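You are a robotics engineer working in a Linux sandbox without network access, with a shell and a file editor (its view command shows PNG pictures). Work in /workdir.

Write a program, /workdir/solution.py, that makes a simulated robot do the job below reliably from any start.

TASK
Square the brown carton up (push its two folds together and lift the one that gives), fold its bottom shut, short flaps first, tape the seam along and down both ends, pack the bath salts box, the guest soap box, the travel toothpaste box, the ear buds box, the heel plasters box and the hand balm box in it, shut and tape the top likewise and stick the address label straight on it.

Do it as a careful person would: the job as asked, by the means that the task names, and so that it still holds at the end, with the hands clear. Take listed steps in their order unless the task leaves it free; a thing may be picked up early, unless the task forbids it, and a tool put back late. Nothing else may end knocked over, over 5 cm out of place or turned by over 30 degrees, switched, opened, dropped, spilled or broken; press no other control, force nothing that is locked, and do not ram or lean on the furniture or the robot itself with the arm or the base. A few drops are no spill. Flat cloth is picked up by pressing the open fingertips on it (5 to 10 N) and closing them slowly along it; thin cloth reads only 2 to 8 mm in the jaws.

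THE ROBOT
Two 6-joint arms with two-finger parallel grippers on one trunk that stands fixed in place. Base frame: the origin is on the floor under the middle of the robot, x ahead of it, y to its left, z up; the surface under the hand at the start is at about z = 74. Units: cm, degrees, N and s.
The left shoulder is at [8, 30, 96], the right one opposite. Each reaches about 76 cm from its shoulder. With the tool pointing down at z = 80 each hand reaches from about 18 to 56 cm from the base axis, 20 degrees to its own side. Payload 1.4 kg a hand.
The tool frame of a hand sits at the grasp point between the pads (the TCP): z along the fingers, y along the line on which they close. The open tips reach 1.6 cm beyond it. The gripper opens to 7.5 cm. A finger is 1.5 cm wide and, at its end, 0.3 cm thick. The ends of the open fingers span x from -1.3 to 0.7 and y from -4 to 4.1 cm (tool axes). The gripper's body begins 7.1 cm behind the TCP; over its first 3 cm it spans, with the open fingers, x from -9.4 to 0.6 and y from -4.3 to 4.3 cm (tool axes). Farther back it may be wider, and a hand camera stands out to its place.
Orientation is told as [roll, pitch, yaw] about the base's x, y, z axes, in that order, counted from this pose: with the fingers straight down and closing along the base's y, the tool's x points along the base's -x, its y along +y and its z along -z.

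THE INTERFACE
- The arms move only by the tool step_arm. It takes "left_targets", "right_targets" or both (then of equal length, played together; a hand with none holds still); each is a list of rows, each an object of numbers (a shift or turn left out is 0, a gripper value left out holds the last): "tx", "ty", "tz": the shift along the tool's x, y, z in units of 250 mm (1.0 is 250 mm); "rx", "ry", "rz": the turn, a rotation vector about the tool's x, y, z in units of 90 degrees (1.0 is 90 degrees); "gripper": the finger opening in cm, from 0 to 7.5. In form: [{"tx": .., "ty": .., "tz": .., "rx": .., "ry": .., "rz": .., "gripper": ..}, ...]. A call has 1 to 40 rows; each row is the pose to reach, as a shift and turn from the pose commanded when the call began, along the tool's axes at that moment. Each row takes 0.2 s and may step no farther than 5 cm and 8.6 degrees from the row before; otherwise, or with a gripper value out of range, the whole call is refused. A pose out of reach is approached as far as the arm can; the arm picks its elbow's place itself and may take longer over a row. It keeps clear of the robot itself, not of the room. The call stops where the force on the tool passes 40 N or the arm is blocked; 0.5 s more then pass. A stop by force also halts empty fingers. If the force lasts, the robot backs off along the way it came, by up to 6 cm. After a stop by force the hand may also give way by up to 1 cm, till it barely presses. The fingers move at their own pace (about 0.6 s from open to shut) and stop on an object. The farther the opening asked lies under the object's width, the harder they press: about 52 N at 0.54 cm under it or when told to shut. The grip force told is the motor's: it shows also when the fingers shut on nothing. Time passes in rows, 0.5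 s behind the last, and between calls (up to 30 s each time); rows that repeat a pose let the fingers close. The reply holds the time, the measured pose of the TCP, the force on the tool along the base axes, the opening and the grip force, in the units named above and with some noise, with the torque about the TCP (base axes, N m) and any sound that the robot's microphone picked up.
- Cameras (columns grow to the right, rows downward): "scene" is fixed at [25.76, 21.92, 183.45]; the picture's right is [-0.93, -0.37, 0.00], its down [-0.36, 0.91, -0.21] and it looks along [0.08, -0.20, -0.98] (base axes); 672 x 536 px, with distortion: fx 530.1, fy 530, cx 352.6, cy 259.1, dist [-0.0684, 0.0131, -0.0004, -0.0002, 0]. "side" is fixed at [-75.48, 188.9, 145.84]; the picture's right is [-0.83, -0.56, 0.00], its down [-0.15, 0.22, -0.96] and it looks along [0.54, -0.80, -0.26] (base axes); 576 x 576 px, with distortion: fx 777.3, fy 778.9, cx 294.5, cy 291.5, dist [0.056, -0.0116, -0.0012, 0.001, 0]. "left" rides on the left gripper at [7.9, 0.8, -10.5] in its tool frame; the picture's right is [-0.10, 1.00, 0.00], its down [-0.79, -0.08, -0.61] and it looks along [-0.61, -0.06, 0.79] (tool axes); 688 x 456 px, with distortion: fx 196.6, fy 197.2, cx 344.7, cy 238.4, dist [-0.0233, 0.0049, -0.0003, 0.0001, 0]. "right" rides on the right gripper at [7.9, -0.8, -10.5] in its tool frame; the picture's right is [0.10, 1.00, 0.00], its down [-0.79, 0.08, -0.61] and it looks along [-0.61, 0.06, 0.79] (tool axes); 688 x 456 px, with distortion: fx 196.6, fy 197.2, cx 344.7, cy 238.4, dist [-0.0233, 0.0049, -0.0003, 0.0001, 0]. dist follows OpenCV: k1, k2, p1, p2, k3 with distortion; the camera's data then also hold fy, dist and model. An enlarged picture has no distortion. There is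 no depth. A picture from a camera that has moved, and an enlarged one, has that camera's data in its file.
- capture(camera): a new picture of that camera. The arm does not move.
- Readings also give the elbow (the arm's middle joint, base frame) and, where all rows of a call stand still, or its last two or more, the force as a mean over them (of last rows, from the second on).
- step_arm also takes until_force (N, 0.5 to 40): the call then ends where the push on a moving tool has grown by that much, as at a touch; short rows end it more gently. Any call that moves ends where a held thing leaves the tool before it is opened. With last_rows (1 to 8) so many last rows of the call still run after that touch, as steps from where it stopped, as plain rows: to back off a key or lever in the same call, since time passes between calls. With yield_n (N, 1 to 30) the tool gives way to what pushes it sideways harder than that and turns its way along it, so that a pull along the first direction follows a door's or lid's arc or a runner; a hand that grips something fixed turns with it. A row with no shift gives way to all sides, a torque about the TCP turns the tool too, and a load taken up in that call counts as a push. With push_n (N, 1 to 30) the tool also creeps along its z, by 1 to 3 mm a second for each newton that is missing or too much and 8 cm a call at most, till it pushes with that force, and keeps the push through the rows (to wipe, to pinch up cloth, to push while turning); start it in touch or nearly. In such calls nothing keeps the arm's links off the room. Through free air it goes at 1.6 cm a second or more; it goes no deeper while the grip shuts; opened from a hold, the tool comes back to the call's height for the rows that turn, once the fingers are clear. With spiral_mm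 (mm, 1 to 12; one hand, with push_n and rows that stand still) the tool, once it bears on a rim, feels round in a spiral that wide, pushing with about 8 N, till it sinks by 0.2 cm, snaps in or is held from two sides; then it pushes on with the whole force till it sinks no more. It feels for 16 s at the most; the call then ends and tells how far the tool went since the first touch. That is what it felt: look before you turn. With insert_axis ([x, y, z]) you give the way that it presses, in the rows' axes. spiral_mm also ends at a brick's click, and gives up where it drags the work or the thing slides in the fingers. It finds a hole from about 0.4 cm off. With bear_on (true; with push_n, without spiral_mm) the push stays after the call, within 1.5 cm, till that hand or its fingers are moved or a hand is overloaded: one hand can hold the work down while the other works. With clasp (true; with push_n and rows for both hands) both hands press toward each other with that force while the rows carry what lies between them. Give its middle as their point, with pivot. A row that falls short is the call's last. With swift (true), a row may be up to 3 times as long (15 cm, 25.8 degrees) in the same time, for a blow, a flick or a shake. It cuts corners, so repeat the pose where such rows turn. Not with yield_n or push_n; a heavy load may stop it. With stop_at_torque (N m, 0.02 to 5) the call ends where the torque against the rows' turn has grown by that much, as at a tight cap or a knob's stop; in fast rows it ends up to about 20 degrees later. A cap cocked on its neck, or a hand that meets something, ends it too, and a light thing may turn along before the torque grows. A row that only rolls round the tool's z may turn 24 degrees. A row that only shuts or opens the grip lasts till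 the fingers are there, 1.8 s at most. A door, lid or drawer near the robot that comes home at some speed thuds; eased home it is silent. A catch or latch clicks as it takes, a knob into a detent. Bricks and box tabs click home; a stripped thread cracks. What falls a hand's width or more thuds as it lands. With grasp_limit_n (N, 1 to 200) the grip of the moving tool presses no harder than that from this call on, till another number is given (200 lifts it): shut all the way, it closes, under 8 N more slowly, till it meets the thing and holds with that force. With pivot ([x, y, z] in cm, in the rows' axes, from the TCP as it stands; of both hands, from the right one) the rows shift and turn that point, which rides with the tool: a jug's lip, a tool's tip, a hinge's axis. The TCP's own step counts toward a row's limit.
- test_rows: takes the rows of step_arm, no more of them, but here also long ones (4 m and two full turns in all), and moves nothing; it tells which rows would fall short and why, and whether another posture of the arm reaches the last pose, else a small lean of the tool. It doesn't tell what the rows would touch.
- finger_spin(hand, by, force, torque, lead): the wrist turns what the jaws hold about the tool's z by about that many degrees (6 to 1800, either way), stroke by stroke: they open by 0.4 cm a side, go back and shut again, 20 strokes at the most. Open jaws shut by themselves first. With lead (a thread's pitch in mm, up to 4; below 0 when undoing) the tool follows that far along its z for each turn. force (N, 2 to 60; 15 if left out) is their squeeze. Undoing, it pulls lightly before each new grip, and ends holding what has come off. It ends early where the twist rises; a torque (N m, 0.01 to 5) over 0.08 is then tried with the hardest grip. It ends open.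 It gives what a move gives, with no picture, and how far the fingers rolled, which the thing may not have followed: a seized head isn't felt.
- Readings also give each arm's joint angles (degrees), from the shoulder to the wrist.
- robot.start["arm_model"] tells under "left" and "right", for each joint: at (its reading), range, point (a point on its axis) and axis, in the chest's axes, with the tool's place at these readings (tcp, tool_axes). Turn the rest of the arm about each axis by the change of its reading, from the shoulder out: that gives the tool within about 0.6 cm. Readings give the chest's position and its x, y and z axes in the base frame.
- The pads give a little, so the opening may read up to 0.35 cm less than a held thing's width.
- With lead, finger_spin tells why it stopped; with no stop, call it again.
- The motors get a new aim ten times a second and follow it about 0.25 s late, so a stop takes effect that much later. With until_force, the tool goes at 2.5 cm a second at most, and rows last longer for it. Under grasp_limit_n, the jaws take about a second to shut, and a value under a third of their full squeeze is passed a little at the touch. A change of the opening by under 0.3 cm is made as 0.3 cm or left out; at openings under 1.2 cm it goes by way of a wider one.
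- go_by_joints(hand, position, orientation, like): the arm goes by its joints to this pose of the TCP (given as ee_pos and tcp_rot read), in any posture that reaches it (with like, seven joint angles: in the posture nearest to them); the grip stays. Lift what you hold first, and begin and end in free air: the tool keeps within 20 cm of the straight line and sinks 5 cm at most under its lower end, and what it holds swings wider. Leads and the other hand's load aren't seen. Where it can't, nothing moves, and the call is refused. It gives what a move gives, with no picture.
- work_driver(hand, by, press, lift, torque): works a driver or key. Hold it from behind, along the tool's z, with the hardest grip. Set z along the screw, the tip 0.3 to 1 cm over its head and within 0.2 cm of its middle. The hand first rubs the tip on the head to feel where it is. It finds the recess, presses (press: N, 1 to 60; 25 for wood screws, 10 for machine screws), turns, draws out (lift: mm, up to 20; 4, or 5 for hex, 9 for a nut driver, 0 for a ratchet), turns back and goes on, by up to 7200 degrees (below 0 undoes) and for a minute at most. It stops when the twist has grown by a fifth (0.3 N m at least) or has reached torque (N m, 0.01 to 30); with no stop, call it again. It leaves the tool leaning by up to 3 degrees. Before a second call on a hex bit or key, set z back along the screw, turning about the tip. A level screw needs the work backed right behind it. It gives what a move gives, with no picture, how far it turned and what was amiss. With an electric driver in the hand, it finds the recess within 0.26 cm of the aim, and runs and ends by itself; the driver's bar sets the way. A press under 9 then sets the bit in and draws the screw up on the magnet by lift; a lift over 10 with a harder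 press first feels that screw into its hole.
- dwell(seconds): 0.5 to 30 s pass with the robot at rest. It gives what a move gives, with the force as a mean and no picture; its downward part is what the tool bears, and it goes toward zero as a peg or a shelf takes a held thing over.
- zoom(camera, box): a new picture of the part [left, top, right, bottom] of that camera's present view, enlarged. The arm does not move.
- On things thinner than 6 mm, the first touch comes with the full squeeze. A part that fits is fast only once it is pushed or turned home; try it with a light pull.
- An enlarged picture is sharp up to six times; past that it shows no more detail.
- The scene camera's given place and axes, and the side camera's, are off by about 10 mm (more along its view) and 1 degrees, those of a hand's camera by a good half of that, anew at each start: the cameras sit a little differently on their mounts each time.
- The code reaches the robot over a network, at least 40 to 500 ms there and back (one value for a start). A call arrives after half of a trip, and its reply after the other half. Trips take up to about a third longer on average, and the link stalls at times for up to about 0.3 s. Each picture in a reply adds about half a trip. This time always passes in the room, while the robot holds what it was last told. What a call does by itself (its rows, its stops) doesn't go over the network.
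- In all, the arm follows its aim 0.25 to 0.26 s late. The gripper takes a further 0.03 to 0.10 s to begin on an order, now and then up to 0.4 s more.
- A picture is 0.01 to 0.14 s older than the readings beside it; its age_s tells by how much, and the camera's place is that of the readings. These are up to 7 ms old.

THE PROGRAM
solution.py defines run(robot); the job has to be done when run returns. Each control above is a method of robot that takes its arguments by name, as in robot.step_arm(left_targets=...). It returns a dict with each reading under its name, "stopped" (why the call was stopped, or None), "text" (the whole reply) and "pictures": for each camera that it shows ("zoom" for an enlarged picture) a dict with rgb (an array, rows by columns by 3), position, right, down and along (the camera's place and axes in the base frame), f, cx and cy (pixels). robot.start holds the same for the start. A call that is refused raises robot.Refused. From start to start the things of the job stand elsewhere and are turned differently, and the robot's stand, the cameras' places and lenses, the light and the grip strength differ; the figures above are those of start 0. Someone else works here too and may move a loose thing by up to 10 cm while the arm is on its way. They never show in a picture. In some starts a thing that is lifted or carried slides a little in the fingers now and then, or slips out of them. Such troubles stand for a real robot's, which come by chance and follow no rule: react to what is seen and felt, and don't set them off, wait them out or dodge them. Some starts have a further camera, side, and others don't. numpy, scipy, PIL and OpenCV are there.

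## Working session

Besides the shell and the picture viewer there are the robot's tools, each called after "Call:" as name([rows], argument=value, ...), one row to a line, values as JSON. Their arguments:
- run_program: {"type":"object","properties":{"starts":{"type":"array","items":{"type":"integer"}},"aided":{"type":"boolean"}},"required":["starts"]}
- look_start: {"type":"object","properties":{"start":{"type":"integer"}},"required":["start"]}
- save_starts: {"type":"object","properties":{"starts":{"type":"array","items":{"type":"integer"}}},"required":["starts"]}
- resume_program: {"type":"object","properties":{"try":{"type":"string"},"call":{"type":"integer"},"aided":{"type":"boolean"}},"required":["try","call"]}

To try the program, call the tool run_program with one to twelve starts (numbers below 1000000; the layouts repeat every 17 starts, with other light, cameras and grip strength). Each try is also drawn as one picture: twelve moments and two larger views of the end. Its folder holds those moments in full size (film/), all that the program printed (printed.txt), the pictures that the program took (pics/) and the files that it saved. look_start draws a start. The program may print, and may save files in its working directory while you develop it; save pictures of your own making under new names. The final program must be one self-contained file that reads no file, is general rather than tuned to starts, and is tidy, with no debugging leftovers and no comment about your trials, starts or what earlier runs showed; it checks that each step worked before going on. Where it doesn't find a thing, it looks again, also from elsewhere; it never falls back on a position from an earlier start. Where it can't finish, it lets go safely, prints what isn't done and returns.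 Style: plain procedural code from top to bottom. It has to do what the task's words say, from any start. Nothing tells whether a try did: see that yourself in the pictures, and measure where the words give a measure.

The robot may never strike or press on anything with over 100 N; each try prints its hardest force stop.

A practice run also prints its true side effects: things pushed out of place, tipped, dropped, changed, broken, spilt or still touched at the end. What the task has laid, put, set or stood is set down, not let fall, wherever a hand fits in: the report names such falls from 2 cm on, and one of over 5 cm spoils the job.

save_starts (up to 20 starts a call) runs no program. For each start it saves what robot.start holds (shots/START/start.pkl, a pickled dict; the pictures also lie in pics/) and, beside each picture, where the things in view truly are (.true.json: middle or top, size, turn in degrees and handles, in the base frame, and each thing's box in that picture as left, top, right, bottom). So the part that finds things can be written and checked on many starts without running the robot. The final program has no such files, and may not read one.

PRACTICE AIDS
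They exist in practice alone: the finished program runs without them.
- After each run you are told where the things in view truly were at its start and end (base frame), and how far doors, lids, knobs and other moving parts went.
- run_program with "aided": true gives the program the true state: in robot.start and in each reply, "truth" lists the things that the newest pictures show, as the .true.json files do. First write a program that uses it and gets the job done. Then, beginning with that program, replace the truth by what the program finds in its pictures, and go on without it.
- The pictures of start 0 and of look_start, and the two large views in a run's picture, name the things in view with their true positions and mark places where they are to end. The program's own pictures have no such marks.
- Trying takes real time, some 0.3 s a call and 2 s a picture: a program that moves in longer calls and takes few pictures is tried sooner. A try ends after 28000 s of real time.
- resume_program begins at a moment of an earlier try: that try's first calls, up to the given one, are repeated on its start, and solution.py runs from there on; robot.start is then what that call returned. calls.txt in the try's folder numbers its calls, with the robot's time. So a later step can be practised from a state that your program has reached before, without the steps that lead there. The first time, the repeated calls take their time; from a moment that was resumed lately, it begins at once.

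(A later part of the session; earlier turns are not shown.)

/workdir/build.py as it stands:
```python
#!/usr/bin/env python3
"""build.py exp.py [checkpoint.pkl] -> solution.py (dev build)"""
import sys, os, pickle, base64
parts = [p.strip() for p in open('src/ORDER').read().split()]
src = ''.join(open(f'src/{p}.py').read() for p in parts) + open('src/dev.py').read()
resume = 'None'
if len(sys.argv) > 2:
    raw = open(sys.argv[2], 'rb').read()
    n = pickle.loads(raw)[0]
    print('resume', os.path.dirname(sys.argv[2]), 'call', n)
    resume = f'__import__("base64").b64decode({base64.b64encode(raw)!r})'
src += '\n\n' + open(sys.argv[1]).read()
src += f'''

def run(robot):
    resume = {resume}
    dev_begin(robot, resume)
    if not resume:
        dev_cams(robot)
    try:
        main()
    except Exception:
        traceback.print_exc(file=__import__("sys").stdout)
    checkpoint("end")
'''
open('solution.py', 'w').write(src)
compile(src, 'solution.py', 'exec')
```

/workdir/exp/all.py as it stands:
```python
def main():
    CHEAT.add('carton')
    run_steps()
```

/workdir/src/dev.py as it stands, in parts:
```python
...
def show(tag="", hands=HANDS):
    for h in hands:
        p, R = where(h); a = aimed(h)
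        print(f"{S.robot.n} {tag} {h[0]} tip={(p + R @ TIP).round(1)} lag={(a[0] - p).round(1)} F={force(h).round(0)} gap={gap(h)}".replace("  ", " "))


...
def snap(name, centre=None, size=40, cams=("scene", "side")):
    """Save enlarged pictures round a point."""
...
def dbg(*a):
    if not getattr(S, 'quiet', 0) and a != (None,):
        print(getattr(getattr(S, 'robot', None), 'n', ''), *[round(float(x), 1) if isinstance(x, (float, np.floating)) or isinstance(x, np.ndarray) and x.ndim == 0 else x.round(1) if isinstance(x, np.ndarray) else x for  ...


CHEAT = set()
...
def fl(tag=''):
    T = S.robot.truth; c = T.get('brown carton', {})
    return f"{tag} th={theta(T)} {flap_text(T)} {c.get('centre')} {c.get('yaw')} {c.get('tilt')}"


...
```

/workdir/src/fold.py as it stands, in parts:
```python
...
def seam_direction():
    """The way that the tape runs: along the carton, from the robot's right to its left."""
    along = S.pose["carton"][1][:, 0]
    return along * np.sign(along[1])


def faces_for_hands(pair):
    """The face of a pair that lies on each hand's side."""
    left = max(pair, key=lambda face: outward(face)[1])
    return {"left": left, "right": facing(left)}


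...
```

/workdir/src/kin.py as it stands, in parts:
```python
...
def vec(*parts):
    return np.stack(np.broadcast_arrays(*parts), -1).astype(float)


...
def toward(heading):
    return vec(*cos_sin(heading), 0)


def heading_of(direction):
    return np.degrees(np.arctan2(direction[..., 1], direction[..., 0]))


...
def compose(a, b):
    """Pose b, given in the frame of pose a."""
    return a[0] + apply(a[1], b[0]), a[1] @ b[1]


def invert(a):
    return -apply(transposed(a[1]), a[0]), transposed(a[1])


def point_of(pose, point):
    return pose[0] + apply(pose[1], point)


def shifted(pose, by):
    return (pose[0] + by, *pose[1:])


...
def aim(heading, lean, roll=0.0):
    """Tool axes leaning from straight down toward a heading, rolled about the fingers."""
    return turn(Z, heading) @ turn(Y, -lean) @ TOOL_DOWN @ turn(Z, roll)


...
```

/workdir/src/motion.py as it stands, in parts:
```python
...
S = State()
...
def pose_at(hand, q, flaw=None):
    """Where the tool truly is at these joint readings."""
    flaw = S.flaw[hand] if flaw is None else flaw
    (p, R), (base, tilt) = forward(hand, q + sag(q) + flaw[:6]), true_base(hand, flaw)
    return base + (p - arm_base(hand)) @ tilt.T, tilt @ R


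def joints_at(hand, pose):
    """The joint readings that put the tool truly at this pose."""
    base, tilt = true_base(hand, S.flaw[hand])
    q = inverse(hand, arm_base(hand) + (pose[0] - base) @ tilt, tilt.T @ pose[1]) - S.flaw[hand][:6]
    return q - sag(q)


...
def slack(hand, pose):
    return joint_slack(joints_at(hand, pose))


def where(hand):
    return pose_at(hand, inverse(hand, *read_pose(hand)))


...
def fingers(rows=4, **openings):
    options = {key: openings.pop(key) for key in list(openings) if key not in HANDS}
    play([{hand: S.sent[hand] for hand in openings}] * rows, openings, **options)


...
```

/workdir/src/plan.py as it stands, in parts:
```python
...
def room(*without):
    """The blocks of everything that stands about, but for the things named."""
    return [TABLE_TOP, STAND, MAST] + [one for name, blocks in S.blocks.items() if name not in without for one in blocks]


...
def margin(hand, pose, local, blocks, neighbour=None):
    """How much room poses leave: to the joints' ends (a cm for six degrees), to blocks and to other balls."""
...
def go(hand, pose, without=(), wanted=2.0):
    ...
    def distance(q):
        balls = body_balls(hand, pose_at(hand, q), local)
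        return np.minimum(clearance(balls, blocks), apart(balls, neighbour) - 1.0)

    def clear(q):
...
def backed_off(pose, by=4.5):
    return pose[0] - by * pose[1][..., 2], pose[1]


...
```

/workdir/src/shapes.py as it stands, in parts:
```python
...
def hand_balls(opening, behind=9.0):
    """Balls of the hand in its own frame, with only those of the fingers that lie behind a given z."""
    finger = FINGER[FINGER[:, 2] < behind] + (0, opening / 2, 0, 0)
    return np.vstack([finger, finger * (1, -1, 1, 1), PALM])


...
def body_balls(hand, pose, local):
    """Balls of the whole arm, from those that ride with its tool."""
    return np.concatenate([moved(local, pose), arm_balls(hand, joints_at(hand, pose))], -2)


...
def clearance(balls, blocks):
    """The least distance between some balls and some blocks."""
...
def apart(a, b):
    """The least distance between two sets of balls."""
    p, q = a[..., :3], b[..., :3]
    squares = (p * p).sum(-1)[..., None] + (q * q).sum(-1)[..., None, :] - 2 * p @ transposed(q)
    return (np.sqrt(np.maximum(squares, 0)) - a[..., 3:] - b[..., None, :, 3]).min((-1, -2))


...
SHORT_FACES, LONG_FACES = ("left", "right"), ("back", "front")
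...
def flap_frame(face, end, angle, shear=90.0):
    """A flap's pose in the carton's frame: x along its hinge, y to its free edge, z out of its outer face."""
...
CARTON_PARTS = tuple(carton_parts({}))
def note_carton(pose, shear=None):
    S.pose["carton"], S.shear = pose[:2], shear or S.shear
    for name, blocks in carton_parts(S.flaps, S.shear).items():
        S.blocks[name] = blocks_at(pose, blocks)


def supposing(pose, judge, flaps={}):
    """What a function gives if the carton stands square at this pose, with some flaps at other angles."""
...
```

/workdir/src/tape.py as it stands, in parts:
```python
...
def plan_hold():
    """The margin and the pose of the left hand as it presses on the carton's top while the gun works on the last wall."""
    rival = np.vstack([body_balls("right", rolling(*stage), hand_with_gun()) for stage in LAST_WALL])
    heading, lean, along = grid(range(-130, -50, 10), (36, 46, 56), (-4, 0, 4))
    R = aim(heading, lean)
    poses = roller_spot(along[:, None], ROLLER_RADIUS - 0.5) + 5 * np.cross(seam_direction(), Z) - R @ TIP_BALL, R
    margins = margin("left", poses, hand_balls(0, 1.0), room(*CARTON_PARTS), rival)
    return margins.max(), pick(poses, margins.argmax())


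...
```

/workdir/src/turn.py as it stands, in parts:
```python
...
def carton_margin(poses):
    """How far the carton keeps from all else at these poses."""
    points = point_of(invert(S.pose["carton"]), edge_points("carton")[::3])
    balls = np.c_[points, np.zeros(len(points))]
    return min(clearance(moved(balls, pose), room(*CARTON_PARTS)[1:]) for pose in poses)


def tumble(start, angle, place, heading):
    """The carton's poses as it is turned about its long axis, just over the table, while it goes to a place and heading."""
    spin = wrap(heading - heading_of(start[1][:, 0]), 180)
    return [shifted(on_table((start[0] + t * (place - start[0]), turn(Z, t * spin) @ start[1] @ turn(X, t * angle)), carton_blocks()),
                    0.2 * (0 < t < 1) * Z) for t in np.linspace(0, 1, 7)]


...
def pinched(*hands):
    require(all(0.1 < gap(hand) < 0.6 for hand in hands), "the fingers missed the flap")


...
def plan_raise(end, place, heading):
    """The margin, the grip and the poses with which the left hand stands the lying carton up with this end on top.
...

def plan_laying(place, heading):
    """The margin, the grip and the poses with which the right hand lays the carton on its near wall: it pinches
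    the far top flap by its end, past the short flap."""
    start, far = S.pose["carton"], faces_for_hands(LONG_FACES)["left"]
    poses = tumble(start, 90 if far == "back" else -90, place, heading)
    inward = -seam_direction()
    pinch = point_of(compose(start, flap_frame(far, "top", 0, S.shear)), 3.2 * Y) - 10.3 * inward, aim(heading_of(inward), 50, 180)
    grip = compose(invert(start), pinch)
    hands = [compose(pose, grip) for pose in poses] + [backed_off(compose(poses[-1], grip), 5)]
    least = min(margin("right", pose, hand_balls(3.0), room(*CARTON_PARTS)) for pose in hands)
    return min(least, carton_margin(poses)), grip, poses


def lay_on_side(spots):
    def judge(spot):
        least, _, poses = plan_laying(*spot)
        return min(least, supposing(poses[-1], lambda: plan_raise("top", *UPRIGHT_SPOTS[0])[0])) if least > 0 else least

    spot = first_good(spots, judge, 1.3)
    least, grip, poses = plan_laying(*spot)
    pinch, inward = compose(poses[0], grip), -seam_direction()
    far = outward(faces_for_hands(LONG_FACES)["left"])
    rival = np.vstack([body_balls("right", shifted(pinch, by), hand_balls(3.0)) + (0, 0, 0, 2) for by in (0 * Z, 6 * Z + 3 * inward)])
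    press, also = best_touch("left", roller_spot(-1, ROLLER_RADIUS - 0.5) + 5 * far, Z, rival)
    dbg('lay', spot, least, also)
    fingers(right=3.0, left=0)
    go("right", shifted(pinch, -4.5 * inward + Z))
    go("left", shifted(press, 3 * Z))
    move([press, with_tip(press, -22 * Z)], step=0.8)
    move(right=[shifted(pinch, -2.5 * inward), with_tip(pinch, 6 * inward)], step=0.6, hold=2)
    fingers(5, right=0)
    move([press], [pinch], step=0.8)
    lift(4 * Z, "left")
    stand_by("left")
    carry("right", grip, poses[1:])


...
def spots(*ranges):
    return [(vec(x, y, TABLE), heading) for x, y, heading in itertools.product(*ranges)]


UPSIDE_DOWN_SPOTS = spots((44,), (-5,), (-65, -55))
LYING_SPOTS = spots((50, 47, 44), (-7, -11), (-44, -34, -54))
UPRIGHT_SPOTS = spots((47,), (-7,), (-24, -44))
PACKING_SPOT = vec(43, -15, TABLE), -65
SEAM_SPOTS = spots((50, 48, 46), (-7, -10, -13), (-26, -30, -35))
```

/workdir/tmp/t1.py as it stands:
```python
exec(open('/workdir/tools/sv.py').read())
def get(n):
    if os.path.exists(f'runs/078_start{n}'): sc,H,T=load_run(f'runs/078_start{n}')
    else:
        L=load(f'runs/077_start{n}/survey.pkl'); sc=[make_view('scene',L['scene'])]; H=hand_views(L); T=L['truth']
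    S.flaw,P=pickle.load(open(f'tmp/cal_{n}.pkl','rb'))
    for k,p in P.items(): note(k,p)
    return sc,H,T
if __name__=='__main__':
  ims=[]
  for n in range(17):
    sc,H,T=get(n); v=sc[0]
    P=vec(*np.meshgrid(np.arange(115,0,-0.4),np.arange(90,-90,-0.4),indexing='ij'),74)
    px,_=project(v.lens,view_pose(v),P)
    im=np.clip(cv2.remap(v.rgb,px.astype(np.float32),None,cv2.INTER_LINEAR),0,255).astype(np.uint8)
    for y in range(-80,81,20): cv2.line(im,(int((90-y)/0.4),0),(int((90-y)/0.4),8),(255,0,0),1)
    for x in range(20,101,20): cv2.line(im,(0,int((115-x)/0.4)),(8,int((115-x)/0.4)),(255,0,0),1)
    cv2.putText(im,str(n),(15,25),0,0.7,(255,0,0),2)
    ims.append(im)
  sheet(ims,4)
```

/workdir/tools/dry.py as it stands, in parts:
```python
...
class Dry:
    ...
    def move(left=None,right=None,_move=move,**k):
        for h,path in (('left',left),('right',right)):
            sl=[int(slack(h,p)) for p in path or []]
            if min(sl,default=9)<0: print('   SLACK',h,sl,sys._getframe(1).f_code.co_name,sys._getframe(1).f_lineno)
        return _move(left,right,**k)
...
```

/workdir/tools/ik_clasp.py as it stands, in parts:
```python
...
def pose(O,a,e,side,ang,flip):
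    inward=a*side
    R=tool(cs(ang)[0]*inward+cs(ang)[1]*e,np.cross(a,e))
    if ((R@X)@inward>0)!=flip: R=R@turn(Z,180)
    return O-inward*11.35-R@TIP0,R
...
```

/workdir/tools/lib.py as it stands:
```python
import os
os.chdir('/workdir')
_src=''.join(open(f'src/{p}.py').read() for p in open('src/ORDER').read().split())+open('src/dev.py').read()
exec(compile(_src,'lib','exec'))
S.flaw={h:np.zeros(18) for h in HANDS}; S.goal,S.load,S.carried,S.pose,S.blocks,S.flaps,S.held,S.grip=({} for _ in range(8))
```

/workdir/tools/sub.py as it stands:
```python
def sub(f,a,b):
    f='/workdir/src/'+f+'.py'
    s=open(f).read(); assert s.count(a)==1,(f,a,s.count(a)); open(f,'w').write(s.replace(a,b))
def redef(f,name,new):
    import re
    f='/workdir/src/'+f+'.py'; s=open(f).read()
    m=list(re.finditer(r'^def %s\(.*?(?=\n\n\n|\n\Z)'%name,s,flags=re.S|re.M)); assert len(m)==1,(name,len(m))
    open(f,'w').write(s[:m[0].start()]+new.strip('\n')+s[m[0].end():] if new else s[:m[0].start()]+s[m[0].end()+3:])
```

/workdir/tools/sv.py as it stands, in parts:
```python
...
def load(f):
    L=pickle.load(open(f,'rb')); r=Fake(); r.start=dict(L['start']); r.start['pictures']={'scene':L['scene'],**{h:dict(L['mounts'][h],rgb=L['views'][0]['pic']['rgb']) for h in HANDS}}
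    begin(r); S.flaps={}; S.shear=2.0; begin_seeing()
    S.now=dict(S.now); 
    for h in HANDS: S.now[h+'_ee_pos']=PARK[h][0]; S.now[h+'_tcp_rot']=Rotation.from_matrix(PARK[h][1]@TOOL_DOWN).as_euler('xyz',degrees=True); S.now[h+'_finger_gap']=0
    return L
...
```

```bash
cd /workdir && export OMP_NUM_THREADS=1 OPENBLAS_NUM_THREADS=1 && cat > /tmp/e.py <<'EOF'
exec(open('/workdir/tools/sub.py').read())
sub('turn','''    least = min(margin("right", pose, hand_balls(3.0), room(*CARTON_PARTS)) for pose in hands)
''','''    least = min(margin("right", pose, hand_balls(3.0), room(*CARTON_PARTS)[k == 0:]) for k, pose in enumerate(hands))
''')
sub('tape','''    margins = margin("left", poses, hand_balls(0, 1.0), room(*CARTON_PARTS), rival)
''','''    margins = np.minimum(margin("left", poses, hand_balls(0, 1.0), room(*CARTON_PARTS), rival), slack("left", shifted(poses, 4 * Z)) / 6 + 1)
''')
sub('plan','''        balls = body_balls(hand, pose_at(hand, q), local)
        return np.minimum(clearance(balls, blocks), apart(balls, neighbour) - 1.0)
''','''        poses = pose_at(hand, q)
        balls = body_balls(hand, poses, local)
        return np.where(slack(hand, poses) > -3, np.minimum(clearance(balls, blocks), apart(balls, neighbour) - 1.0), -99)
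''')
EOF
python3 /tmp/e.py; cat > tmp/t9.py <<'EOF'
exec(open('/workdir/tools/lib.py').read())
for n in (10,16):
  S.__dict__.update(pickle.load(open(f'tmp/dry/{n}_9.pkl','rb')))
  print(n,S.pose['carton'][0],heading_of(S.pose['carton'][1][:,0]),S.pose['leaflet'][0],heading_of(S.pose['leaflet'][1][:,0]))
  for x,y in itertools.product((50,47,44),(-3,-7,-11,-15,-19)):
   out=[]
   for h in (-44,-54,-64):
    least,grip,poses=plan_laying(vec(x,y,74),h)
    out.append((round(least,1),)+tuple(round(supposing(poses[-1], lambda: plan_raise("top", *u)[0]),1) for u in spots((45,),(y,),(-24,-44)) if least>0.5))
   print(x,y,*out)
EOF
python3 tmp/t9.py
```

```text
10 [48.  -7.  86.6] -26.0 [72.63 -1.25 87.3 ] -81.85855997310114Traceback (most recent call last):
  File "/workdir/tmp/t9.py", line 9, in <module>
    out.append((round(least,1),)+tuple(round(supposing(poses[-1], lambda: plan_raise("top", *u)[0]),1) for u in spots((45,),(y,),(-24,-44)) if least>0.5))
                ~~~~~^^^^^^^^^
TypeError: type numpy.ndarray doesn't define __round__ method
```

```bash
cd /workdir && export OMP_NUM_THREADS=1 OPENBLAS_NUM_THREADS=1 && sed -i 's/round(least,1)/round(float(least),1)/; s/round(supposing/round(1.0*supposing/' tmp/t9.py && python3 tmp/t9.py
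```

```text
10 [48.  -7.  86.6] -26.0 [72.63 -1.25 87.3 ] -81.85855997310114
50 -3 (-0.2,) (-0.2,) (-6.4,)
50 -7 (-0.2,) (-0.1,) (-0.0,)
50 -11 (-0.2,) (-0.2,) (-0.1,)
50 -15 (-0.0,) (0.0,) (-0.1,)
50 -19 (-0.0,) (-0.2,) (0.2,)
47 -3 (-1.1,) (0.2,) (0.1,)
47 -7 (-1.4,) (0.7, 0.7, 0.7) (0.4,)
47 -11 (-1.6,) (1.2, 1.2, 1.2) (0.7, 1.5, 1.5)
47 -15 (-1.9,) (1.5, 1.8, 1.8) (1.1, 1.8, 1.8)
47 -19 (-2.3,) (1.1, 2.0, 2.0) (1.6, 2.0, 2.0)
44 -3 (-3.1,) (-0.1,) (-7.1,)
44 -7 (-3.3,) (-0.4,) (-5.1,)
44 -11 (-3.4,) (-0.7,) (0.2,)
44 -15 (-3.5,) (-1.0,) (0.6, 2.0, 2.0)
44 -19 (-3.6,) (-1.4,) (1.0, 2.0, 2.0)
16 [ 48.  -13.   86.6] -26.0 [71.66  2.73 87.3 ] -87.4573266257116
50 -3 (-0.2,) (-0.1,) (-5.1,)
50 -7 (-0.1,) (-0.2,) (-0.1,)
50 -11 (-0.1,) (-0.2,) (-0.2,)
50 -15 (-0.2,) (-0.2,) (-0.1,)
50 -19 (-0.2,) (0.2,) (-0.2,)
47 -3 (-1.2,) (-0.2,) (-0.2,)
47 -7 (-1.4,) (-0.1,) (-0.1,)
47 -11 (-1.7,) (-0.2,) (0.1,)
47 -15 (-2.0,) (-0.1,) (0.2,)
47 -19 (-5.1,) (0.8, 0.8, 0.8) (1.5, 1.4, 1.7)
44 -3 (-3.6,) (-0.3,) (-9.2,)
44 -7 (-3.8,) (-0.6,) (0.1,)
44 -11 (-3.9,) (-0.8,) (0.5,)
44 -15 (-4.0,) (-1.1,) (0.8, 2.0, 2.0)
44 -19 (-5.5,) (-1.5,) (1.3, 2.0, 2.0)
```

```bash
cd /workdir && export OMP_NUM_THREADS=1 OPENBLAS_NUM_THREADS=1 && cat > /tmp/e.py <<'EOF'
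exec(open('/workdir/tools/sub.py').read())
sub('turn','''LYING_SPOTS = spots((50, 47, 44), (-7, -11), (-44, -34, -54))
UPRIGHT_SPOTS = spots((47,), (-7,), (-24, -44))
''','''LYING_SPOTS = spots((50,), (-7, -11), (-44, -54)) + spots((47, 45), (-15, -19), (-54, -64))
UPRIGHT_SPOTS = spots((47,), (-7,), (-24, -44)) + spots((45,), (-15,), (-24, -44))
''')
sub('turn','''        return min(least, supposing(poses[-1], lambda: plan_raise("top", *UPRIGHT_SPOTS[0])[0])) if least > 0 else least
''','''        return min(least, supposing(poses[-1], lambda: max(plan_raise("top", *spot)[0] for spot in UPRIGHT_SPOTS[::3]))) if least > 0 else least
''')
EOF
python3 /tmp/e.py; (python3 tools/dry.py 5 22 9 > tmp/dry/5.txt 2>&1 & python3 tools/dry.py 16 22 9 > tmp/dry/16.txt 2>&1; python3 tools/dry.py 10 22 9 > tmp/dry/10.txt 2>&1; wait); for n in 5 16 10; do grep -h "lay\|SLACK\|raise" tmp/dry/$n.txt | cut -c1-150; tail -2 tmp/dry/$n.txt | cut -c1-200; done; python3 build.py exp/all.py runs/083_start5/ck_09.pkl
```

```text
=== layout 5
0 lay (array([50., -7., 74.]), -44) 1.8 1.1
DONE lay the carton over cpu 7 sim 73
18 raise (array([47., -7., 74.]), -24) 2.0 (hd -74 lean 90 q [-54.  63. -90.]) (hd -24 lean 60 q [ -3. -25. -17.])
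DONE stick the label on cpu 1 sim 77
DONE put the tape gun back cpu 0 sim 34
=== layout 16
0 lay (array([ 47., -19.,  74.]), -64) 1.5 1.0
DONE lay the carton over cpu 5 sim 72
18 raise (array([ 45., -15.,  74.]), -44) 1.7 (hd -94 lean 90 q [-36.  72. -89.]) (hd -44 lean 60 q [-11. -13.  -8.])
raise_carton: 
reach_in: 
go: 
=== layout 10
0 lay (array([ 47., -15.,  74.]), -54) 1.5 1.8
DONE lay the carton over cpu 6 sim 68
18 raise (array([47., -7., 74.]), -24) 1.8 (hd -84 lean 90 q [-56.  60. -91.]) (hd -24 lean 60 q [ -8. -28. -20.])
raise_carton: 
reach_in: 
go: 
resume runs/083_start5 call 406
```

Call:
run_program(starts=[5], aided=true)

```text
start 5: the program ran to its end; ended at 2 s after 1 calls; force stops 0; side effects: none; picture: runs/089_start5/film.png
truly, at the start (base frame, cm): brown carton middle [50.3, 3.5, 74.2], turned -90.0 degrees; bath salts box middle [52.3, 31.6, 76.0], turned -140.0 degrees; brown carton inside top [45.8, 3.5, 81.8], turned -90.0 degrees; guest soap box middle [43.6, 20.6, 75.5], turned 149.0 degrees; travel toothpaste box middle [70.2, 3.2, 75.4], turned -93.0 degrees; ear buds box middle [60.4, -30.4, 75.9], turned 28.0 degrees; heel plasters box middle [54.5, 46.1, 75.2], turned -149.0 degrees; hand balm box middle [46.7, -31.2, 76.0], turned -75.0 degrees; address label middle [69.8, 25.5, 81.5], turned -74.0 degrees; brown carton back bottom flap middle [41.3, -11.5, 75.1], turned to 0.0 degrees (shut 90.0, open 0.0); brown carton right bottom flap middle [41.7, -15.0, 74.4], turned to -0.0 degrees (shut 90.0, open 0.0); brown carton back wall middle [50.2, -11.5, 75.1], turned to 178.0 degrees (shut 90.0, open 0.0); brown carton front bottom flap middle [41.4, 3.5, 74.2], turned to 0.0 degrees (shut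 90.0, open 0.0); brown carton left bottom flap middle [41.8, 7.0, 74.8], turned to 0.0 degrees (shut 90.0, open 0.0); brown carton left wall middle [50.3, 7.0, 74.8], turned to 2.0 degrees (shut 90.0, open 0.0); brown carton back top flap middle [59.1, -11.5, 75.1], turned to 0.0 degrees (shut 90.0, open 0.0)
truly, at the end (base frame, cm): brown carton middle [50.3, 3.5, 74.2], turned -90.0 degrees; bath salts box middle [52.3, 31.6, 76.0], turned -140.0 degrees; brown carton inside top [45.8, 3.5, 81.8], turned -90.0 degrees; guest soap box middle [43.6, 20.6, 75.5], turned 149.0 degrees; travel toothpaste box middle [70.2, 3.2, 75.4], turned -93.0 degrees; ear buds box middle [60.4, -30.4, 75.9], turned 28.0 degrees; heel plasters box middle [54.5, 46.1, 75.2], turned -149.0 degrees; hand balm box middle [46.7, -31.2, 76.0], turned -75.0 degrees; address label middle [69.8, 25.5, 81.5], turned -74.0 degrees; brown carton back bottom flap middle [41.3, -11.5, 75.1], turned to 0.0 degrees (shut 90.0, open 0.0); brown carton right bottom flap middle [41.7, -15.0, 74.4], turned to -0.0 degrees (shut 90.0, open 0.0); brown carton back wall middle [50.2, -11.5, 75.1], turned to 178.0 degrees (shut 90.0, open 0.0); brown carton front bottom flap middle [41.4, 3.5, 74.2], turned to 0.0 degrees (shut 90.0, open 0.0); brown carton left bottom flap middle [41.8, 7.0, 74.8], turned to 0.0 degrees (shut 90.0, open 0.0); brown carton left wall middle [50.3, 7.0, 74.8], turned to 2.0 degrees (shut 90.0, open 0.0); brown carton back top flap middle [59.1, -11.5, 75.1], turned to 0.0 degrees (shut 90.0, open 0.0)
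truly, parts that move: brown carton back bottom flap turns from 90 (shut) to 0 (open) degrees: 0 at the start, 0 to 0 on the way, 0 at the end; brown carton right bottom flap turns from 90 (shut) to 0 (open) degrees: -0 at the start, -0 to -0 on the way, -0 at the end; brown carton back wall turns from 90 (shut) to 0 (open) degrees: 178 at the start, 178 to 178 on the way, 178 at the end; brown carton front bottom flap turns from 90 (shut) to 0 (open) degrees: 0 at the start, 0 to 0 on the way, 0 at the end; brown carton left bottom flap turns from 90 (shut) to 0 (open) degrees: 0 at the start, 0 to 0 on the way, 0 at the end; brown carton left wall turns from 90 (shut) to 0 (open) degrees: 2 at the start, 2 to 2 on the way, 2 at the end; brown carton back top flap turns from 90 (shut) to 0 (open) degrees: 0 at the start, 0 to 0 on the way, 0 at the end
406 first_good 1 2.0
406 lay (array([50., -7., 74.]), -44) 2.0 1.1
Traceback (most recent call last):
  File "solution.py", line 2653, in run
    main()
    ~~~~^^
  File "solution.py", line 2644, in main
    run_steps()
    ~~~~~~~~~^^
  File "solution.py", line 2636, in run_steps
    step(*args)
    ~~~~^^^^^^^
  File "solution.py", line 2316, in lay_down
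    lay_on_side(LYING_SPOTS)
    ~~~~~~~~~~~^^^^^^^^^^^^^
  File "solution.py", line 1786, in lay_on_side
    go("right", shifted(pinch, -4.5 * inward + Z))
    ~~^^^^^^^^^^^^^^^^^^^^^^^^^^^^^^^^^^^^^^^^^^^^
  File "solution.py", line 647, in go
    corners = [ends[0]] + route(*ends, clear)
                          ~~~~~^^^^^^^^^^^^^^
  File "solution.py", line 627, in route
    raise Trouble("the arm finds no free way")
<run_path>.Trouble: the arm finds no free way
== checkpoint end at call 407 t=2.2
```

Call:
resume_program(try="runs/083_start5", call=406, aided=true)

```text
start 5: the program ran to its end; ended at 1053 s after 22 calls; force stops 0; side effects: none; picture: runs/090_start5/film.png
truly, at the start (base frame, cm): brown carton middle [50.3, 3.5, 74.2], turned -90.0 degrees; bath salts box middle [52.3, 31.6, 76.0], turned -140.0 degrees; brown carton inside top [45.8, 3.5, 81.8], turned -90.0 degrees; guest soap box middle [43.6, 20.6, 75.5], turned 149.0 degrees; travel toothpaste box middle [70.2, 3.2, 75.4], turned -93.0 degrees; ear buds box middle [60.4, -30.4, 75.9], turned 28.0 degrees; heel plasters box middle [54.5, 46.1, 75.2], turned -149.0 degrees; hand balm box middle [46.7, -31.2, 76.0], turned -75.0 degrees; address label middle [69.8, 25.5, 81.5], turned -74.0 degrees; brown carton back bottom flap middle [41.3, -11.5, 75.1], turned to 0.0 degrees (shut 90.0, open 0.0); brown carton right bottom flap middle [41.7, -15.0, 74.4], turned to -0.0 degrees (shut 90.0, open 0.0); brown carton back wall middle [50.2, -11.5, 75.1], turned to 178.0 degrees (shut 90.0, open 0.0); brown carton front bottom flap middle [41.4, 3.5, 74.2], turned to 0.0 degrees (shut 90.0, open 0.0); brown carton left bottom flap middle [41.8, 7.0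, 74.8], turned to 0.0 degrees (shut 90.0, open 0.0); brown carton left wall middle [50.3, 7.0, 74.8], turned to 2.0 degrees (shut 90.0, open 0.0); brown carton back top flap middle [59.1, -11.5, 75.1], turned to 0.0 degrees (shut 90.0, open 0.0)
truly, at the end (base frame, cm): brown carton middle [57.2, -1.3, 85.3], turned -73.0 degrees; bath salts box middle [52.3, 31.6, 76.0], turned -140.0 degrees; brown carton inside top [55.2, -10.0, 85.7], turned -73.0 degrees; guest soap box middle [40.0, 39.8, 75.5], turned -163.0 degrees; travel toothpaste box middle [52.7, 56.0, 75.4], turned 23.0 degrees; ear buds box middle [63.6, -35.9, 75.9], turned -7.0 degrees; heel plasters box middle [54.5, 46.1, 75.2], turned -149.0 degrees; hand balm box middle [48.1, -36.0, 76.0], turned 172.0 degrees; address label middle [69.8, 25.5, 81.5], turned -74.0 degrees; red tape gun middle [42.9, -52.1, 76.9], turned 55.0 degrees; brown carton back bottom flap middle [55.7, -13.9, 85.2], turned to 90.3 degrees (shut 90.0, open 0.0); brown carton left bottom flap middle [54.8, -9.6, 92.7], turned to 90.0 degrees (shut 90.0, open 0.0); brown carton back wall middle [61.7, -16.0, 85.4], turned to 92.5 degrees (shut 90.0, open 0.0); brown carton left wall middle [59.3, -8.2, 96.5], turned to 87.5 degrees (shut 90.0, open 0.0); brown carton front bottom flap middle [53.5, -6.5, 85.5], turned to 90.2 degrees (shut 90.0, open 0.0); brown carton right bottom flap middle [55.1, -10.5, 78.0], turned to 90.0 degrees (shut 90.0, open 0.0)
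truly, parts that move: brown carton back bottom flap turns from 90 (shut) to 0 (open) degrees: 0 at the start, -10.7 to 90.3 on the way, 90.3 at the end; brown carton right bottom flap turns from 90 (shut) to 0 (open) degrees: -0 at the start, -0.2 to 149.3 on the way, 90 at the end; brown carton back wall turns from 90 (shut) to 0 (open) degrees: 178 at the start, 45.2 to 178 on the way, 92.5 at the end; brown carton front bottom flap turns from 90 (shut) to 0 (open) degrees: 0 at the start, -1.2 to 90.3 on the way, 90.2 at the end; brown carton left bottom flap turns from 90 (shut) to 0 (open) degrees: 0 at the start, -0.1 to 148.5 on the way, 90 at the end; brown carton left wall turns from 90 (shut) to 0 (open) degrees: 2 at the start, 2 to 134.8 on the way, 87.5 at the end; brown carton back top flap turns from 90 (shut) to 0 (open) degrees: 0 at the start, -3.5 to 2 on the way, -1 at the end; brown carton right wall turns from 90 (shut) to 0 (open) degrees: 2 at the start, 2 to 134.8 on the way, 87.4 at the end
406 first_good 1 2.0
406 lay (array([50., -7., 74.]), -44) 2.0 1.1
420 carried th=87.4 bb=90 bt=-2 ft=2 lb=90 lt=21 [48.6, -7.7, 74.4] -45.0 2
427 TRACK true [59.4 -8.7 85.4] hd -73 up [-1.   -0.05  0.  ] th 88 bb=90 fb=90 lb=90 rb=90 | prior (-9.4,1.7,-3.5) hd 28.7 sh -0  | seen (0.9,-2.6,-3.5) hd 0.6 sh 8  0.39
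DONE lay the carton over cpu 11 == checkpoint 10 at call 427 t=1050.3
427 first_good 4 -8.1
427 raise (array([ 45., -15.,  74.]), -24) -8.1 (hd -158 lean 30 q [101.  24. -38.]) (hd 156 lean 27 q [107.  13. -20.])
Traceback (most recent call last):
  File "solution.py", line 2653, in run
    main()
    ~~~~^^
  File "solution.py", line 2644, in main
    run_steps()
    ~~~~~~~~~^^
  File "solution.py", line 2636, in run_steps
    step(*args)
    ~~~~^^^^^^^
  File "solution.py", line 2322, in stand_upright
    raise_carton("top", UPRIGHT_SPOTS)
    ~~~~~~~~~~~~^^^^^^^^^^^^^^^^^^^^^^
  File "solution.py", line 1755, in raise_carton
    pinch = reach_in("left", compose(poses[0], grip), 4.0)
  File "solution.py", line 1715, in reach_in
    go(hand, backed_off(pose, back))
    ~~^^^^^^^^^^^^^^^^^^^^^^^^^^^^^^
  File "solution.py", line 632, in go
    require(slack(hand, pose) > -2, "a place is out of reach")
    ~~~~~~~^^^^^^^^^^^^^^^^^^^^^^^^^^^^^^^^^^^^^^^^^^^^^^^^^^^
  File "solution.py", line 191, in require
    raise Trouble(complaint)
<run_path>.Trouble: a place is out of reach
== checkpoint end at call 428 t=1052.7
```

```bash
cd /workdir && sed -n 407,428p runs/090_start5/calls.txt | tr '\n' ';'; ls runs/090_start5/film runs/090_start5/pics | head -40; grep -n "def sheet" -A12 tools/sv.py
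```

```text
407 968.2 s step_arm;408 981.8 s step_arm;409 987.6 s step_arm;410 990.3 s step_arm;411 996.2 s step_arm;412 999.0 s step_arm;413 1004.1 s step_arm;414 1007.5 s step_arm;415 1009.3 s step_arm;416 1014.0 s step_arm;417 1015.2 s step_arm;418 1020.8 s step_arm;419 1023.5 s step_arm;420 1029.3 s step_arm;421 1030.8 s step_arm;422 1032.2 s step_arm;423 1044.7 s step_arm;424 1050.3 s step_arm;425 1050.3 s zoom;426 1050.5 s zoom;427 1050.7 s zoom;428 1052.7 s step_arm;runs/090_start5/film:
00_342s.png
01_379s.png
02_423s.png
03_472s.png
04_529s.png
05_588s.png
06_620s.png
07_698s.png
08_779s.png
09_868s.png
10_966s.png
11_1053s.png

runs/090_start5/pics:
458_zoom.json
458_zoom.png
478_zoom.json
478_zoom.png
479_zoom.json
479_zoom.png
480_zoom.json
480_zoom.png
28:def sheet(ims,cols,f='tmp/a.png',w=1900):
29-    H=max(i.shape[0] for i in ims); W=max(i.shape[1] for i in ims)
30-    ims=[np.pad(i,((0,H-i.shape[0]),(0,W-i.shape[1]),(0,0))) for i in ims]; ims+=[np.zeros_like(ims[0])]*(-len(ims)%cols)
31-    im=np.vstack([np.hstack(ims[k:k+cols]) for k in range(0,len(ims),cols)]); s=min(1,w/im.shape[1])
32-    Image.fromarray(cv2.resize(im,None,fx=s,fy=s,interpolation=cv2.INTER_AREA)).save(f)
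33-def set_truth(T):
34-    for k,t in T.items():
35-        n=NAMES.get(k,k)
36-        if n not in THINGS: continue
37-        p=np.array(t['centre'])
38-        if n=='carton': R=flat_axes(t['yaw']); note(n,(p-R@wall_frame('front',S.shear)[0],R))
39-        else: note(n,(vec(p[0],p[1],THINGS[n].height),turn(Z,t['yaw'])))
40-FINGER_ENDS=vec(0.65,(0,0),1.6)
```

View /workdir/runs/090_start5/film.png

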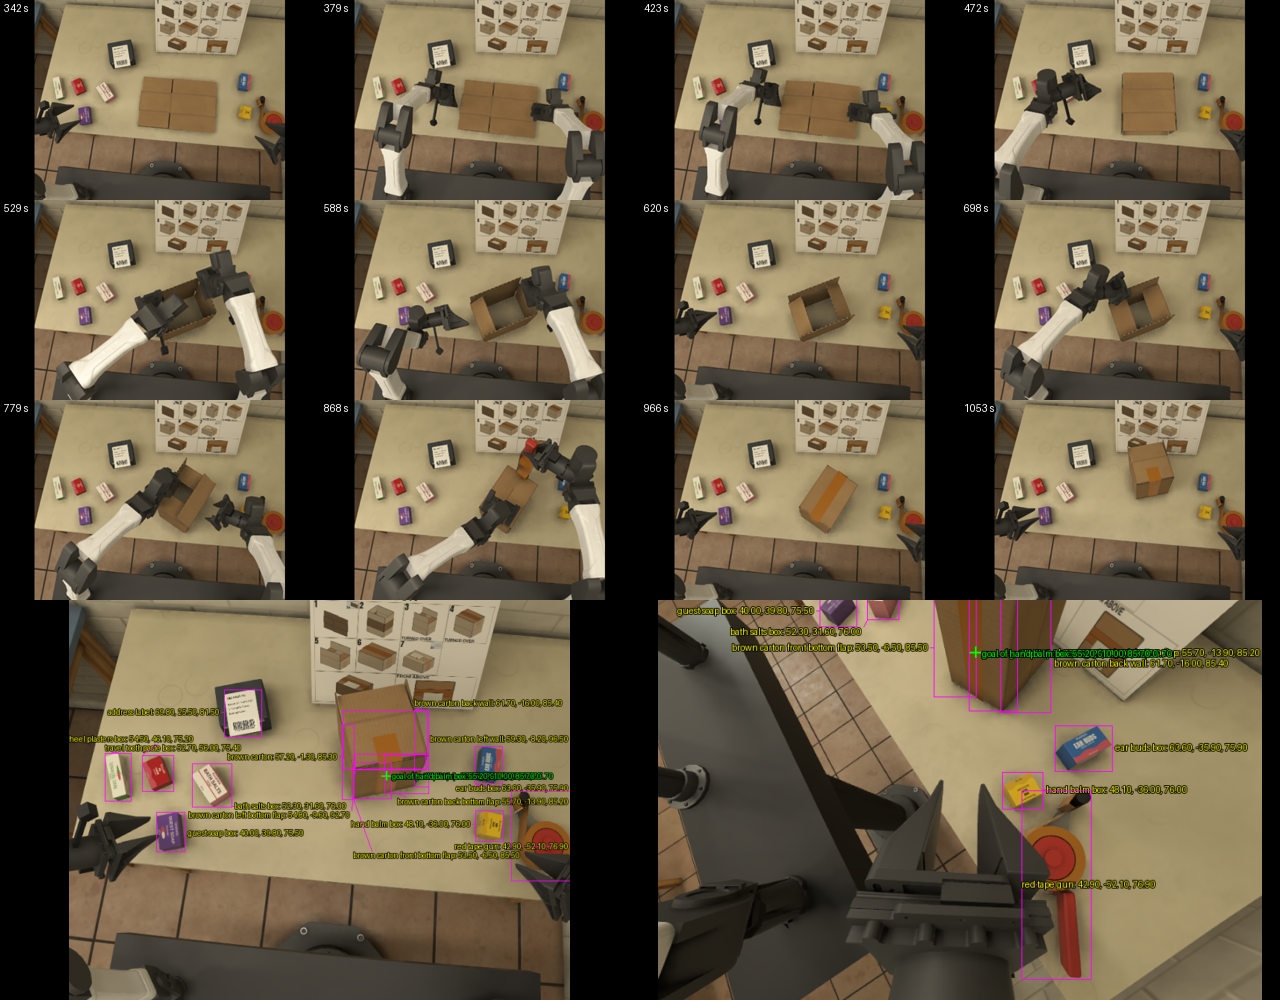

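```bash
cd /workdir && export OMP_NUM_THREADS=1 OPENBLAS_NUM_THREADS=1 && cat > /tmp/e.py <<'EOF'
exec(open('/workdir/tools/sub.py').read())
redef('turn','carry','''
def carry(hand, grip, poses, leaving=None):
    """Lead the pinched carton through its poses, let go of it and draw the fingers back."""
    pinched(hand)
    move(**{hand: [compose(pose, grip) for pose in poses]}, step=1.2, swing=4.0, hold=2)
    dbg(fl('carried'))
    fingers(**{hand: 3.0})
    note_carton(poses[-1])
    move(**{hand: leaving or [backed_off(compose(poses[-1], grip))]}, step=1.5)
''')
redef('turn','plan_laying','''
def plan_laying(place, heading):
    """The margin, the grip, the poses and the hand's way off with which the right hand lays the carton on its near
    wall: it pinches the far top flap by its end, past the short flap."""
    start, far = S.pose["carton"], faces_for_hands(LONG_FACES)["left"]
    poses = tumble(start, 90 if far == "back" else -90, place, heading)
    inward = -seam_direction()
    pinch = point_of(compose(start, flap_frame(far, "top", 0, S.shear)), 3.2 * Y) - 10.3 * inward, aim(heading_of(inward), 50, 180)
    grip = compose(invert(start), pinch)
    hands = [compose(pose, grip) for pose in poses]
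    leaving = [shifted(hands[-1], up * Z - 6.5 * toward(heading)) for up in (0.5, 7)]
    least = min(margin("right", pose, hand_balls(3.0), room(*CARTON_PARTS)[k == 0:]) for k, pose in enumerate(hands + leaving))
    return min(least, carton_margin(poses)), grip, poses, leaving
''')
sub('turn','''        least, _, poses = plan_laying(*spot)''','''        least, _, poses, _ = plan_laying(*spot)''')
sub('turn','''    least, grip, poses = plan_laying(*spot)''','''    least, grip, poses, leaving = plan_laying(*spot)''')
sub('turn','''    carry("right", grip, poses[1:])''','''    carry("right", grip, poses[1:], leaving)''')
EOF
python3 /tmp/e.py; cat > tmp/t9.py <<'EOF'
exec(open('/workdir/tools/lib.py').read())
for n in (5,10,16):
  S.__dict__.update(pickle.load(open(f'tmp/dry/{n}_9.pkl','rb')))
  print([round(float(plan_laying(*s)[0]),1) for s in LYING_SPOTS])
for n in (10,16):
  S.__dict__.update(pickle.load(open(f'tmp/dry/{n}_10.pkl','rb')))
  for u in UPRIGHT_SPOTS[::3]:
    least, grip, poses = plan_raise('top', *u)
    for back in (0,4.5,8,12):
        P=backed_off(compose(poses[0],grip),back); b=body_balls('left',P,hand_balls(4))
        print(n,back,P[0],int(slack('left',P)),{k:float(clearance(b,v).round(1)) for k,v in S.blocks.items() if clearance(b,v)<3},clearance(b,room()[:3]).round(1),joints_at('left',P).round(0))
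EOF
python3 tmp/t9.py;  python3 build.py exp/all.py runs/083_start5/ck_09.pkl
```

```text
[2.4, 2.1, 2.1, 2.4, 2.3, 1.2, 2.7, 1.6, 1.6, 0.9, 1.3, 1.3]
[-0.2, -0.1, -0.2, -0.2, 1.8, 1.0, 2.2, 1.4, 1.1, 0.7, 0.7, 1.1]
[-0.1, -0.2, -0.1, -0.2, -0.1, 0.2, 0.8, 1.5, 1.0, 0.9, 0.7, 1.3]
10 0 [55.98 -8.48 89.52] 26 {('left', 'top'): 1.4, ('back', 'top'): 1.7} 5.5 [-23.  71.  69. -56.  60. -91.]
10 4.5 [55.51 -4.   89.52] 23 {('back', 'top'): 1.7, 'leaflet': 3.0} 6.2 [-19.  67.  78. -62.  65. -91.]
10 8 [55.14 -0.52 89.52] 19 {('back', 'top'): 2.3, 'leaflet': 2.9} 6.6 [-15.  64.  83. -65.  68. -91.]
10 12 [54.73  3.46 89.52] 15 {'leaflet': 2.7} 6.9 [-11.  62.  88. -67.  73. -91.]
10 0 [55.98 -8.48 89.52] 26 {('left', 'top'): 1.4, ('back', 'top'): 1.7} 5.5 [-23.  71.  69. -56.  60. -91.]
10 4.5 [55.51 -4.   89.52] 23 {('back', 'top'): 1.7, 'leaflet': 3.0} 6.2 [-19.  67.  78. -62.  65. -91.]
10 8 [55.14 -0.52 89.52] 19 {('back', 'top'): 2.3, 'leaflet': 2.9} 6.6 [-15.  64.  83. -65.  68. -91.]
10 12 [54.73  3.46 89.52] 15 {'leaflet': 2.7} 6.9 [-11.  62.  88. -67.  73. -91.]
16 0 [ 55.22 -10.54  89.52] 16 {('left', 'top'): 1.8, ('back', 'top'): 1.7, 'leaflet': 2.3} 2.9 [-23.  85.  39. -36.  72. -89.]
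16 4.5 [55.54 -6.05 89.52] 12 {('left', 'top'): 1.9, ('back', 'top'): 1.7, 'leaflet': 1.8} 3.9 [-19.  80.  50. -42.  76. -89.]
16 8 [55.78 -2.56 89.52] 8 {('left', 'top'): 2.0, ('back', 'top'): 2.3, 'leaflet': 1.5} 4.4 [-16.  77.  56. -45.  79. -89.]
16 12 [56.06  1.43 89.52] 4 {'leaflet': 1.1} 4.7 [-12.  75.  60. -46.  83. -89.]
16 0 [ 55.22 -10.54  89.52] 16 {('left', 'top'): 1.8, ('back', 'top'): 1.7, 'leaflet': 2.3} 2.9 [-23.  85.  39. -36.  72. -89.]
16 4.5 [55.54 -6.05 89.52] 12 {('left', 'top'): 1.9, ('back', 'top'): 1.7, 'leaflet': 1.8} 3.9 [-19.  80.  50. -42.  76. -89.]
16 8 [55.78 -2.56 89.52] 8 {('left', 'top'): 2.0, ('back', 'top'): 2.3, 'leaflet': 1.5} 4.4 [-16.  77.  56. -45.  79. -89.]
16 12 [56.06  1.43 89.52] 4 {'leaflet': 1.1} 4.7 [-12.  75.  60. -46.  83. -89.]
resume runs/083_start5 call 406
```

Call:
resume_program(try="runs/083_start5", call=406, aided=true)

```text
start 5: the program ran to its end; ended at 1049 s after 22 calls; force stops 0; side effects: none; picture: runs/091_start5/film.png
truly, at the start (base frame, cm): brown carton middle [50.3, 3.5, 74.2], turned -90.0 degrees; bath salts box middle [52.3, 31.6, 76.0], turned -140.0 degrees; brown carton inside top [45.8, 3.5, 81.8], turned -90.0 degrees; guest soap box middle [43.6, 20.6, 75.5], turned 149.0 degrees; travel toothpaste box middle [70.2, 3.2, 75.4], turned -93.0 degrees; ear buds box middle [60.4, -30.4, 75.9], turned 28.0 degrees; heel plasters box middle [54.5, 46.1, 75.2], turned -149.0 degrees; hand balm box middle [46.7, -31.2, 76.0], turned -75.0 degrees; address label middle [69.8, 25.5, 81.5], turned -74.0 degrees; brown carton back bottom flap middle [41.3, -11.5, 75.1], turned to 0.0 degrees (shut 90.0, open 0.0); brown carton right bottom flap middle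 [41.7, -15.0, 74.4], turned to -0.0 degrees (shut 90.0, open 0.0); brown carton back wall middle [50.2, -11.5, 75.1], turned to 178.0 degrees (shut 90.0, open 0.0); brown carton front bottom flap middle [41.4, 3.5, 74.2], turned to 0.0 degrees (shut 90.0, open 0.0); brown carton left bottom flap middle [41.8, 7.0, 74.8], turned to 0.0 degrees (shut 90.0, open 0.0); brown carton left wall middle [50.3, 7.0, 74.8], turned to 2.0 degrees (shut 90.0, open 0.0); brown carton back top flap middle [59.1, -11.5, 75.1], turned to 0.0 degrees (shut 90.0, open 0.0)
truly, at the end (base frame, cm): brown carton middle [49.2, -15.4, 89.5], turned 70.0 degrees; bath salts box middle [52.3, 31.6, 76.0], turned -140.0 degrees; brown carton inside top [45.0, -13.9, 81.9], turned 70.0 degrees; guest soap box middle [40.0, 39.8, 75.5], turned -163.0 degrees; travel toothpaste box middle [52.7, 56.0, 75.4], turned 23.0 degrees; ear buds box middle [63.6, -35.9, 75.9], turned -7.0 degrees; heel plasters box middle [54.5, 46.1, 75.2], turned -149.0 degrees; hand balm box middle [48.1, -36.0, 76.0], turned 172.0 degrees; address label middle [69.8, 25.5, 81.5], turned -74.0 degrees; brown carton left wall middle [45.4, -25.6, 81.8], turned to 87.4 degrees (shut 90.0, open 0.0); brown carton left bottom flap middle [42.4, -20.4, 82.0], turned to 90.0 degrees (shut 90.0, open 0.0); brown carton left top flap middle [53.6, -27.8, 81.9], turned to 12.3 degrees (shut 90.0, open 0.0); brown carton front bottom flap middle [44.5, -13.7, 85.7], turned to 90.2 degrees (shut 90.0, open 0.0); red tape gun middle [42.9, -52.1, 76.9], turned 55.0 degrees; brown carton front top flap middle [57.5, -18.5, 89.5], turned to 1.0 degrees (shut 90.0, open 0.0); brown carton back bottom flap middle [44.7, -13.0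, 78.0], turned to 90.3 degrees (shut 90.0, open 0.0)
truly, parts that move: brown carton back bottom flap turns from 90 (shut) to 0 (open) degrees: 0 at the start, 0 to 90.3 on the way, 90.3 at the end; brown carton right bottom flap turns from 90 (shut) to 0 (open) degrees: -0 at the start, -0 to 90.6 on the way, 90.6 at the end; brown carton back wall turns from 90 (shut) to 0 (open) degrees: 178 at the start, 92.6 to 178 on the way, 92.6 at the end; brown carton front bottom flap turns from 90 (shut) to 0 (open) degrees: 0 at the start, 0 to 90.3 on the way, 90.2 at the end; brown carton left bottom flap turns from 90 (shut) to 0 (open) degrees: 0 at the start, 0 to 90.1 on the way, 90 at the end; brown carton left wall turns from 90 (shut) to 0 (open) degrees: 2 at the start, 2 to 87.4 on the way, 87.4 at the end; brown carton back top flap turns from 90 (shut) to 0 (open) degrees: 0 at the start, -3.7 to 2 on the way, -3.7 at the end; brown carton front top flap turns from 90 (shut) to 0 (open) degrees: -0.1 at the start, -0.1 to 1.7 on the way, 1 at the end
406 first_good 1 2.0
406 lay (array([50., -7., 74.]), -44) 2.6 1.1
420 carried th=87.4 bb=90 bt=-2 ft=2 lb=90 lt=22 [48.4, -7.6, 74.4] -45.0 2
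427 TRACK true [ 49.3 -15.1  81.8] hd 70 up [ 0.  1. -0.] th 87 bb=90 fb=90 ft=1 lb=90 lt=12 | prior (0.7,8.1,0.0) hd -113.7 sh 0 lt-11 | seen (3.8,-2.9,0.1) hd -92.3 sh 9 lt-11 0.26
DONE lay the carton over cpu 8 == checkpoint 10 at call 427 t=1046.5
427 first_good 4 -13.7
427 raise (array([47., -7., 74.]), -24) -13.7 (hd -139 lean 81 q [137.  74.  77.]) (hd -25 lean 60 q [  2. -22. -16.])
Traceback (most recent call last):
  File "solution.py", line 2654, in run
    main()
    ~~~~^^
  File "solution.py", line 2645, in main
    run_steps()
    ~~~~~~~~~^^
  File "solution.py", line 2637, in run_steps
    step(*args)
    ~~~~^^^^^^^
  File "solution.py", line 2323, in stand_upright
    raise_carton("top", UPRIGHT_SPOTS)
    ~~~~~~~~~~~~^^^^^^^^^^^^^^^^^^^^^^
  File "solution.py", line 1755, in raise_carton
    pinch = reach_in("left", compose(poses[0], grip), 4.0)
  File "solution.py", line 1715, in reach_in
    go(hand, backed_off(pose, back))
    ~~^^^^^^^^^^^^^^^^^^^^^^^^^^^^^^
  File "solution.py", line 632, in go
    require(slack(hand, pose) > -2, "a place is out of reach")
    ~~~~~~~^^^^^^^^^^^^^^^^^^^^^^^^^^^^^^^^^^^^^^^^^^^^^^^^^^^
  File "solution.py", line 191, in require
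    raise Trouble(complaint)
<run_path>.Trouble: a place is out of reach
== checkpoint end at call 428 t=1049.0
```

```bash
cd /workdir && cat > exp/l1.py <<'EOF'
def main():
    global carry
    CHEAT.add('carton')
    def carry(hand, grip, poses, leaving=None):
        snap('0',vec(42,-2,82),30,('scene','side','right'))
        move(**{hand: [compose(pose, grip) for pose in poses]}, step=1.2, swing=4.0, hold=2)
        dbg(fl('carried')); show('',['right']); snap('1',vec(45,2,86),30,('scene','side','right'))
        fingers(**{hand: 3.0}); dbg(fl('open')); show('',['right'])
        note_carton(poses[-1])
        move(**{hand: leaving[:1]}, step=1.5); dbg(fl('out')); show('',['right']); snap('2',vec(45,2,86),30,('scene','side','right'))
        move(**{hand: leaving[1:]}, step=1.5); dbg(fl('up')); show('',['right']); snap('3',vec(45,2,86),30,('scene','side','right'))
    lay_on_side(LYING_SPOTS)
EOF
python3 build.py exp/l1.py runs/083_start5/ck_09.pkl; cat > tools/ss.py <<'EOF'
import sys,glob,numpy as np,cv2
from PIL import Image
run=sorted(glob.glob('/workdir/runs/*'))[-1] if len(sys.argv)<3 else sys.argv[2]
ims=[np.array(Image.open(f).convert('RGB')) for f in sorted(glob.glob(run+'/s_*.png'))]; cols=int(sys.argv[1])
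H=max(i.shape[0] for i in ims); W=max(i.shape[1] for i in ims)
ims=[np.pad(i,((0,H-i.shape[0]),(0,W-i.shape[1]),(0,0))) for i in ims]; ims+=[np.zeros_like(ims[0])]*(-len(ims)%cols)
im=np.vstack([np.hstack(ims[k:k+cols]) for k in range(0,len(ims),cols)]); s=min(1,1500/im.shape[1],1500/im.shape[0])
Image.fromarray(cv2.resize(im,None,fx=s,fy=s,interpolation=cv2.INTER_AREA)).save('/workdir/tmp/a.png')
EOF
```

```text
resume runs/083_start5 call 406
```

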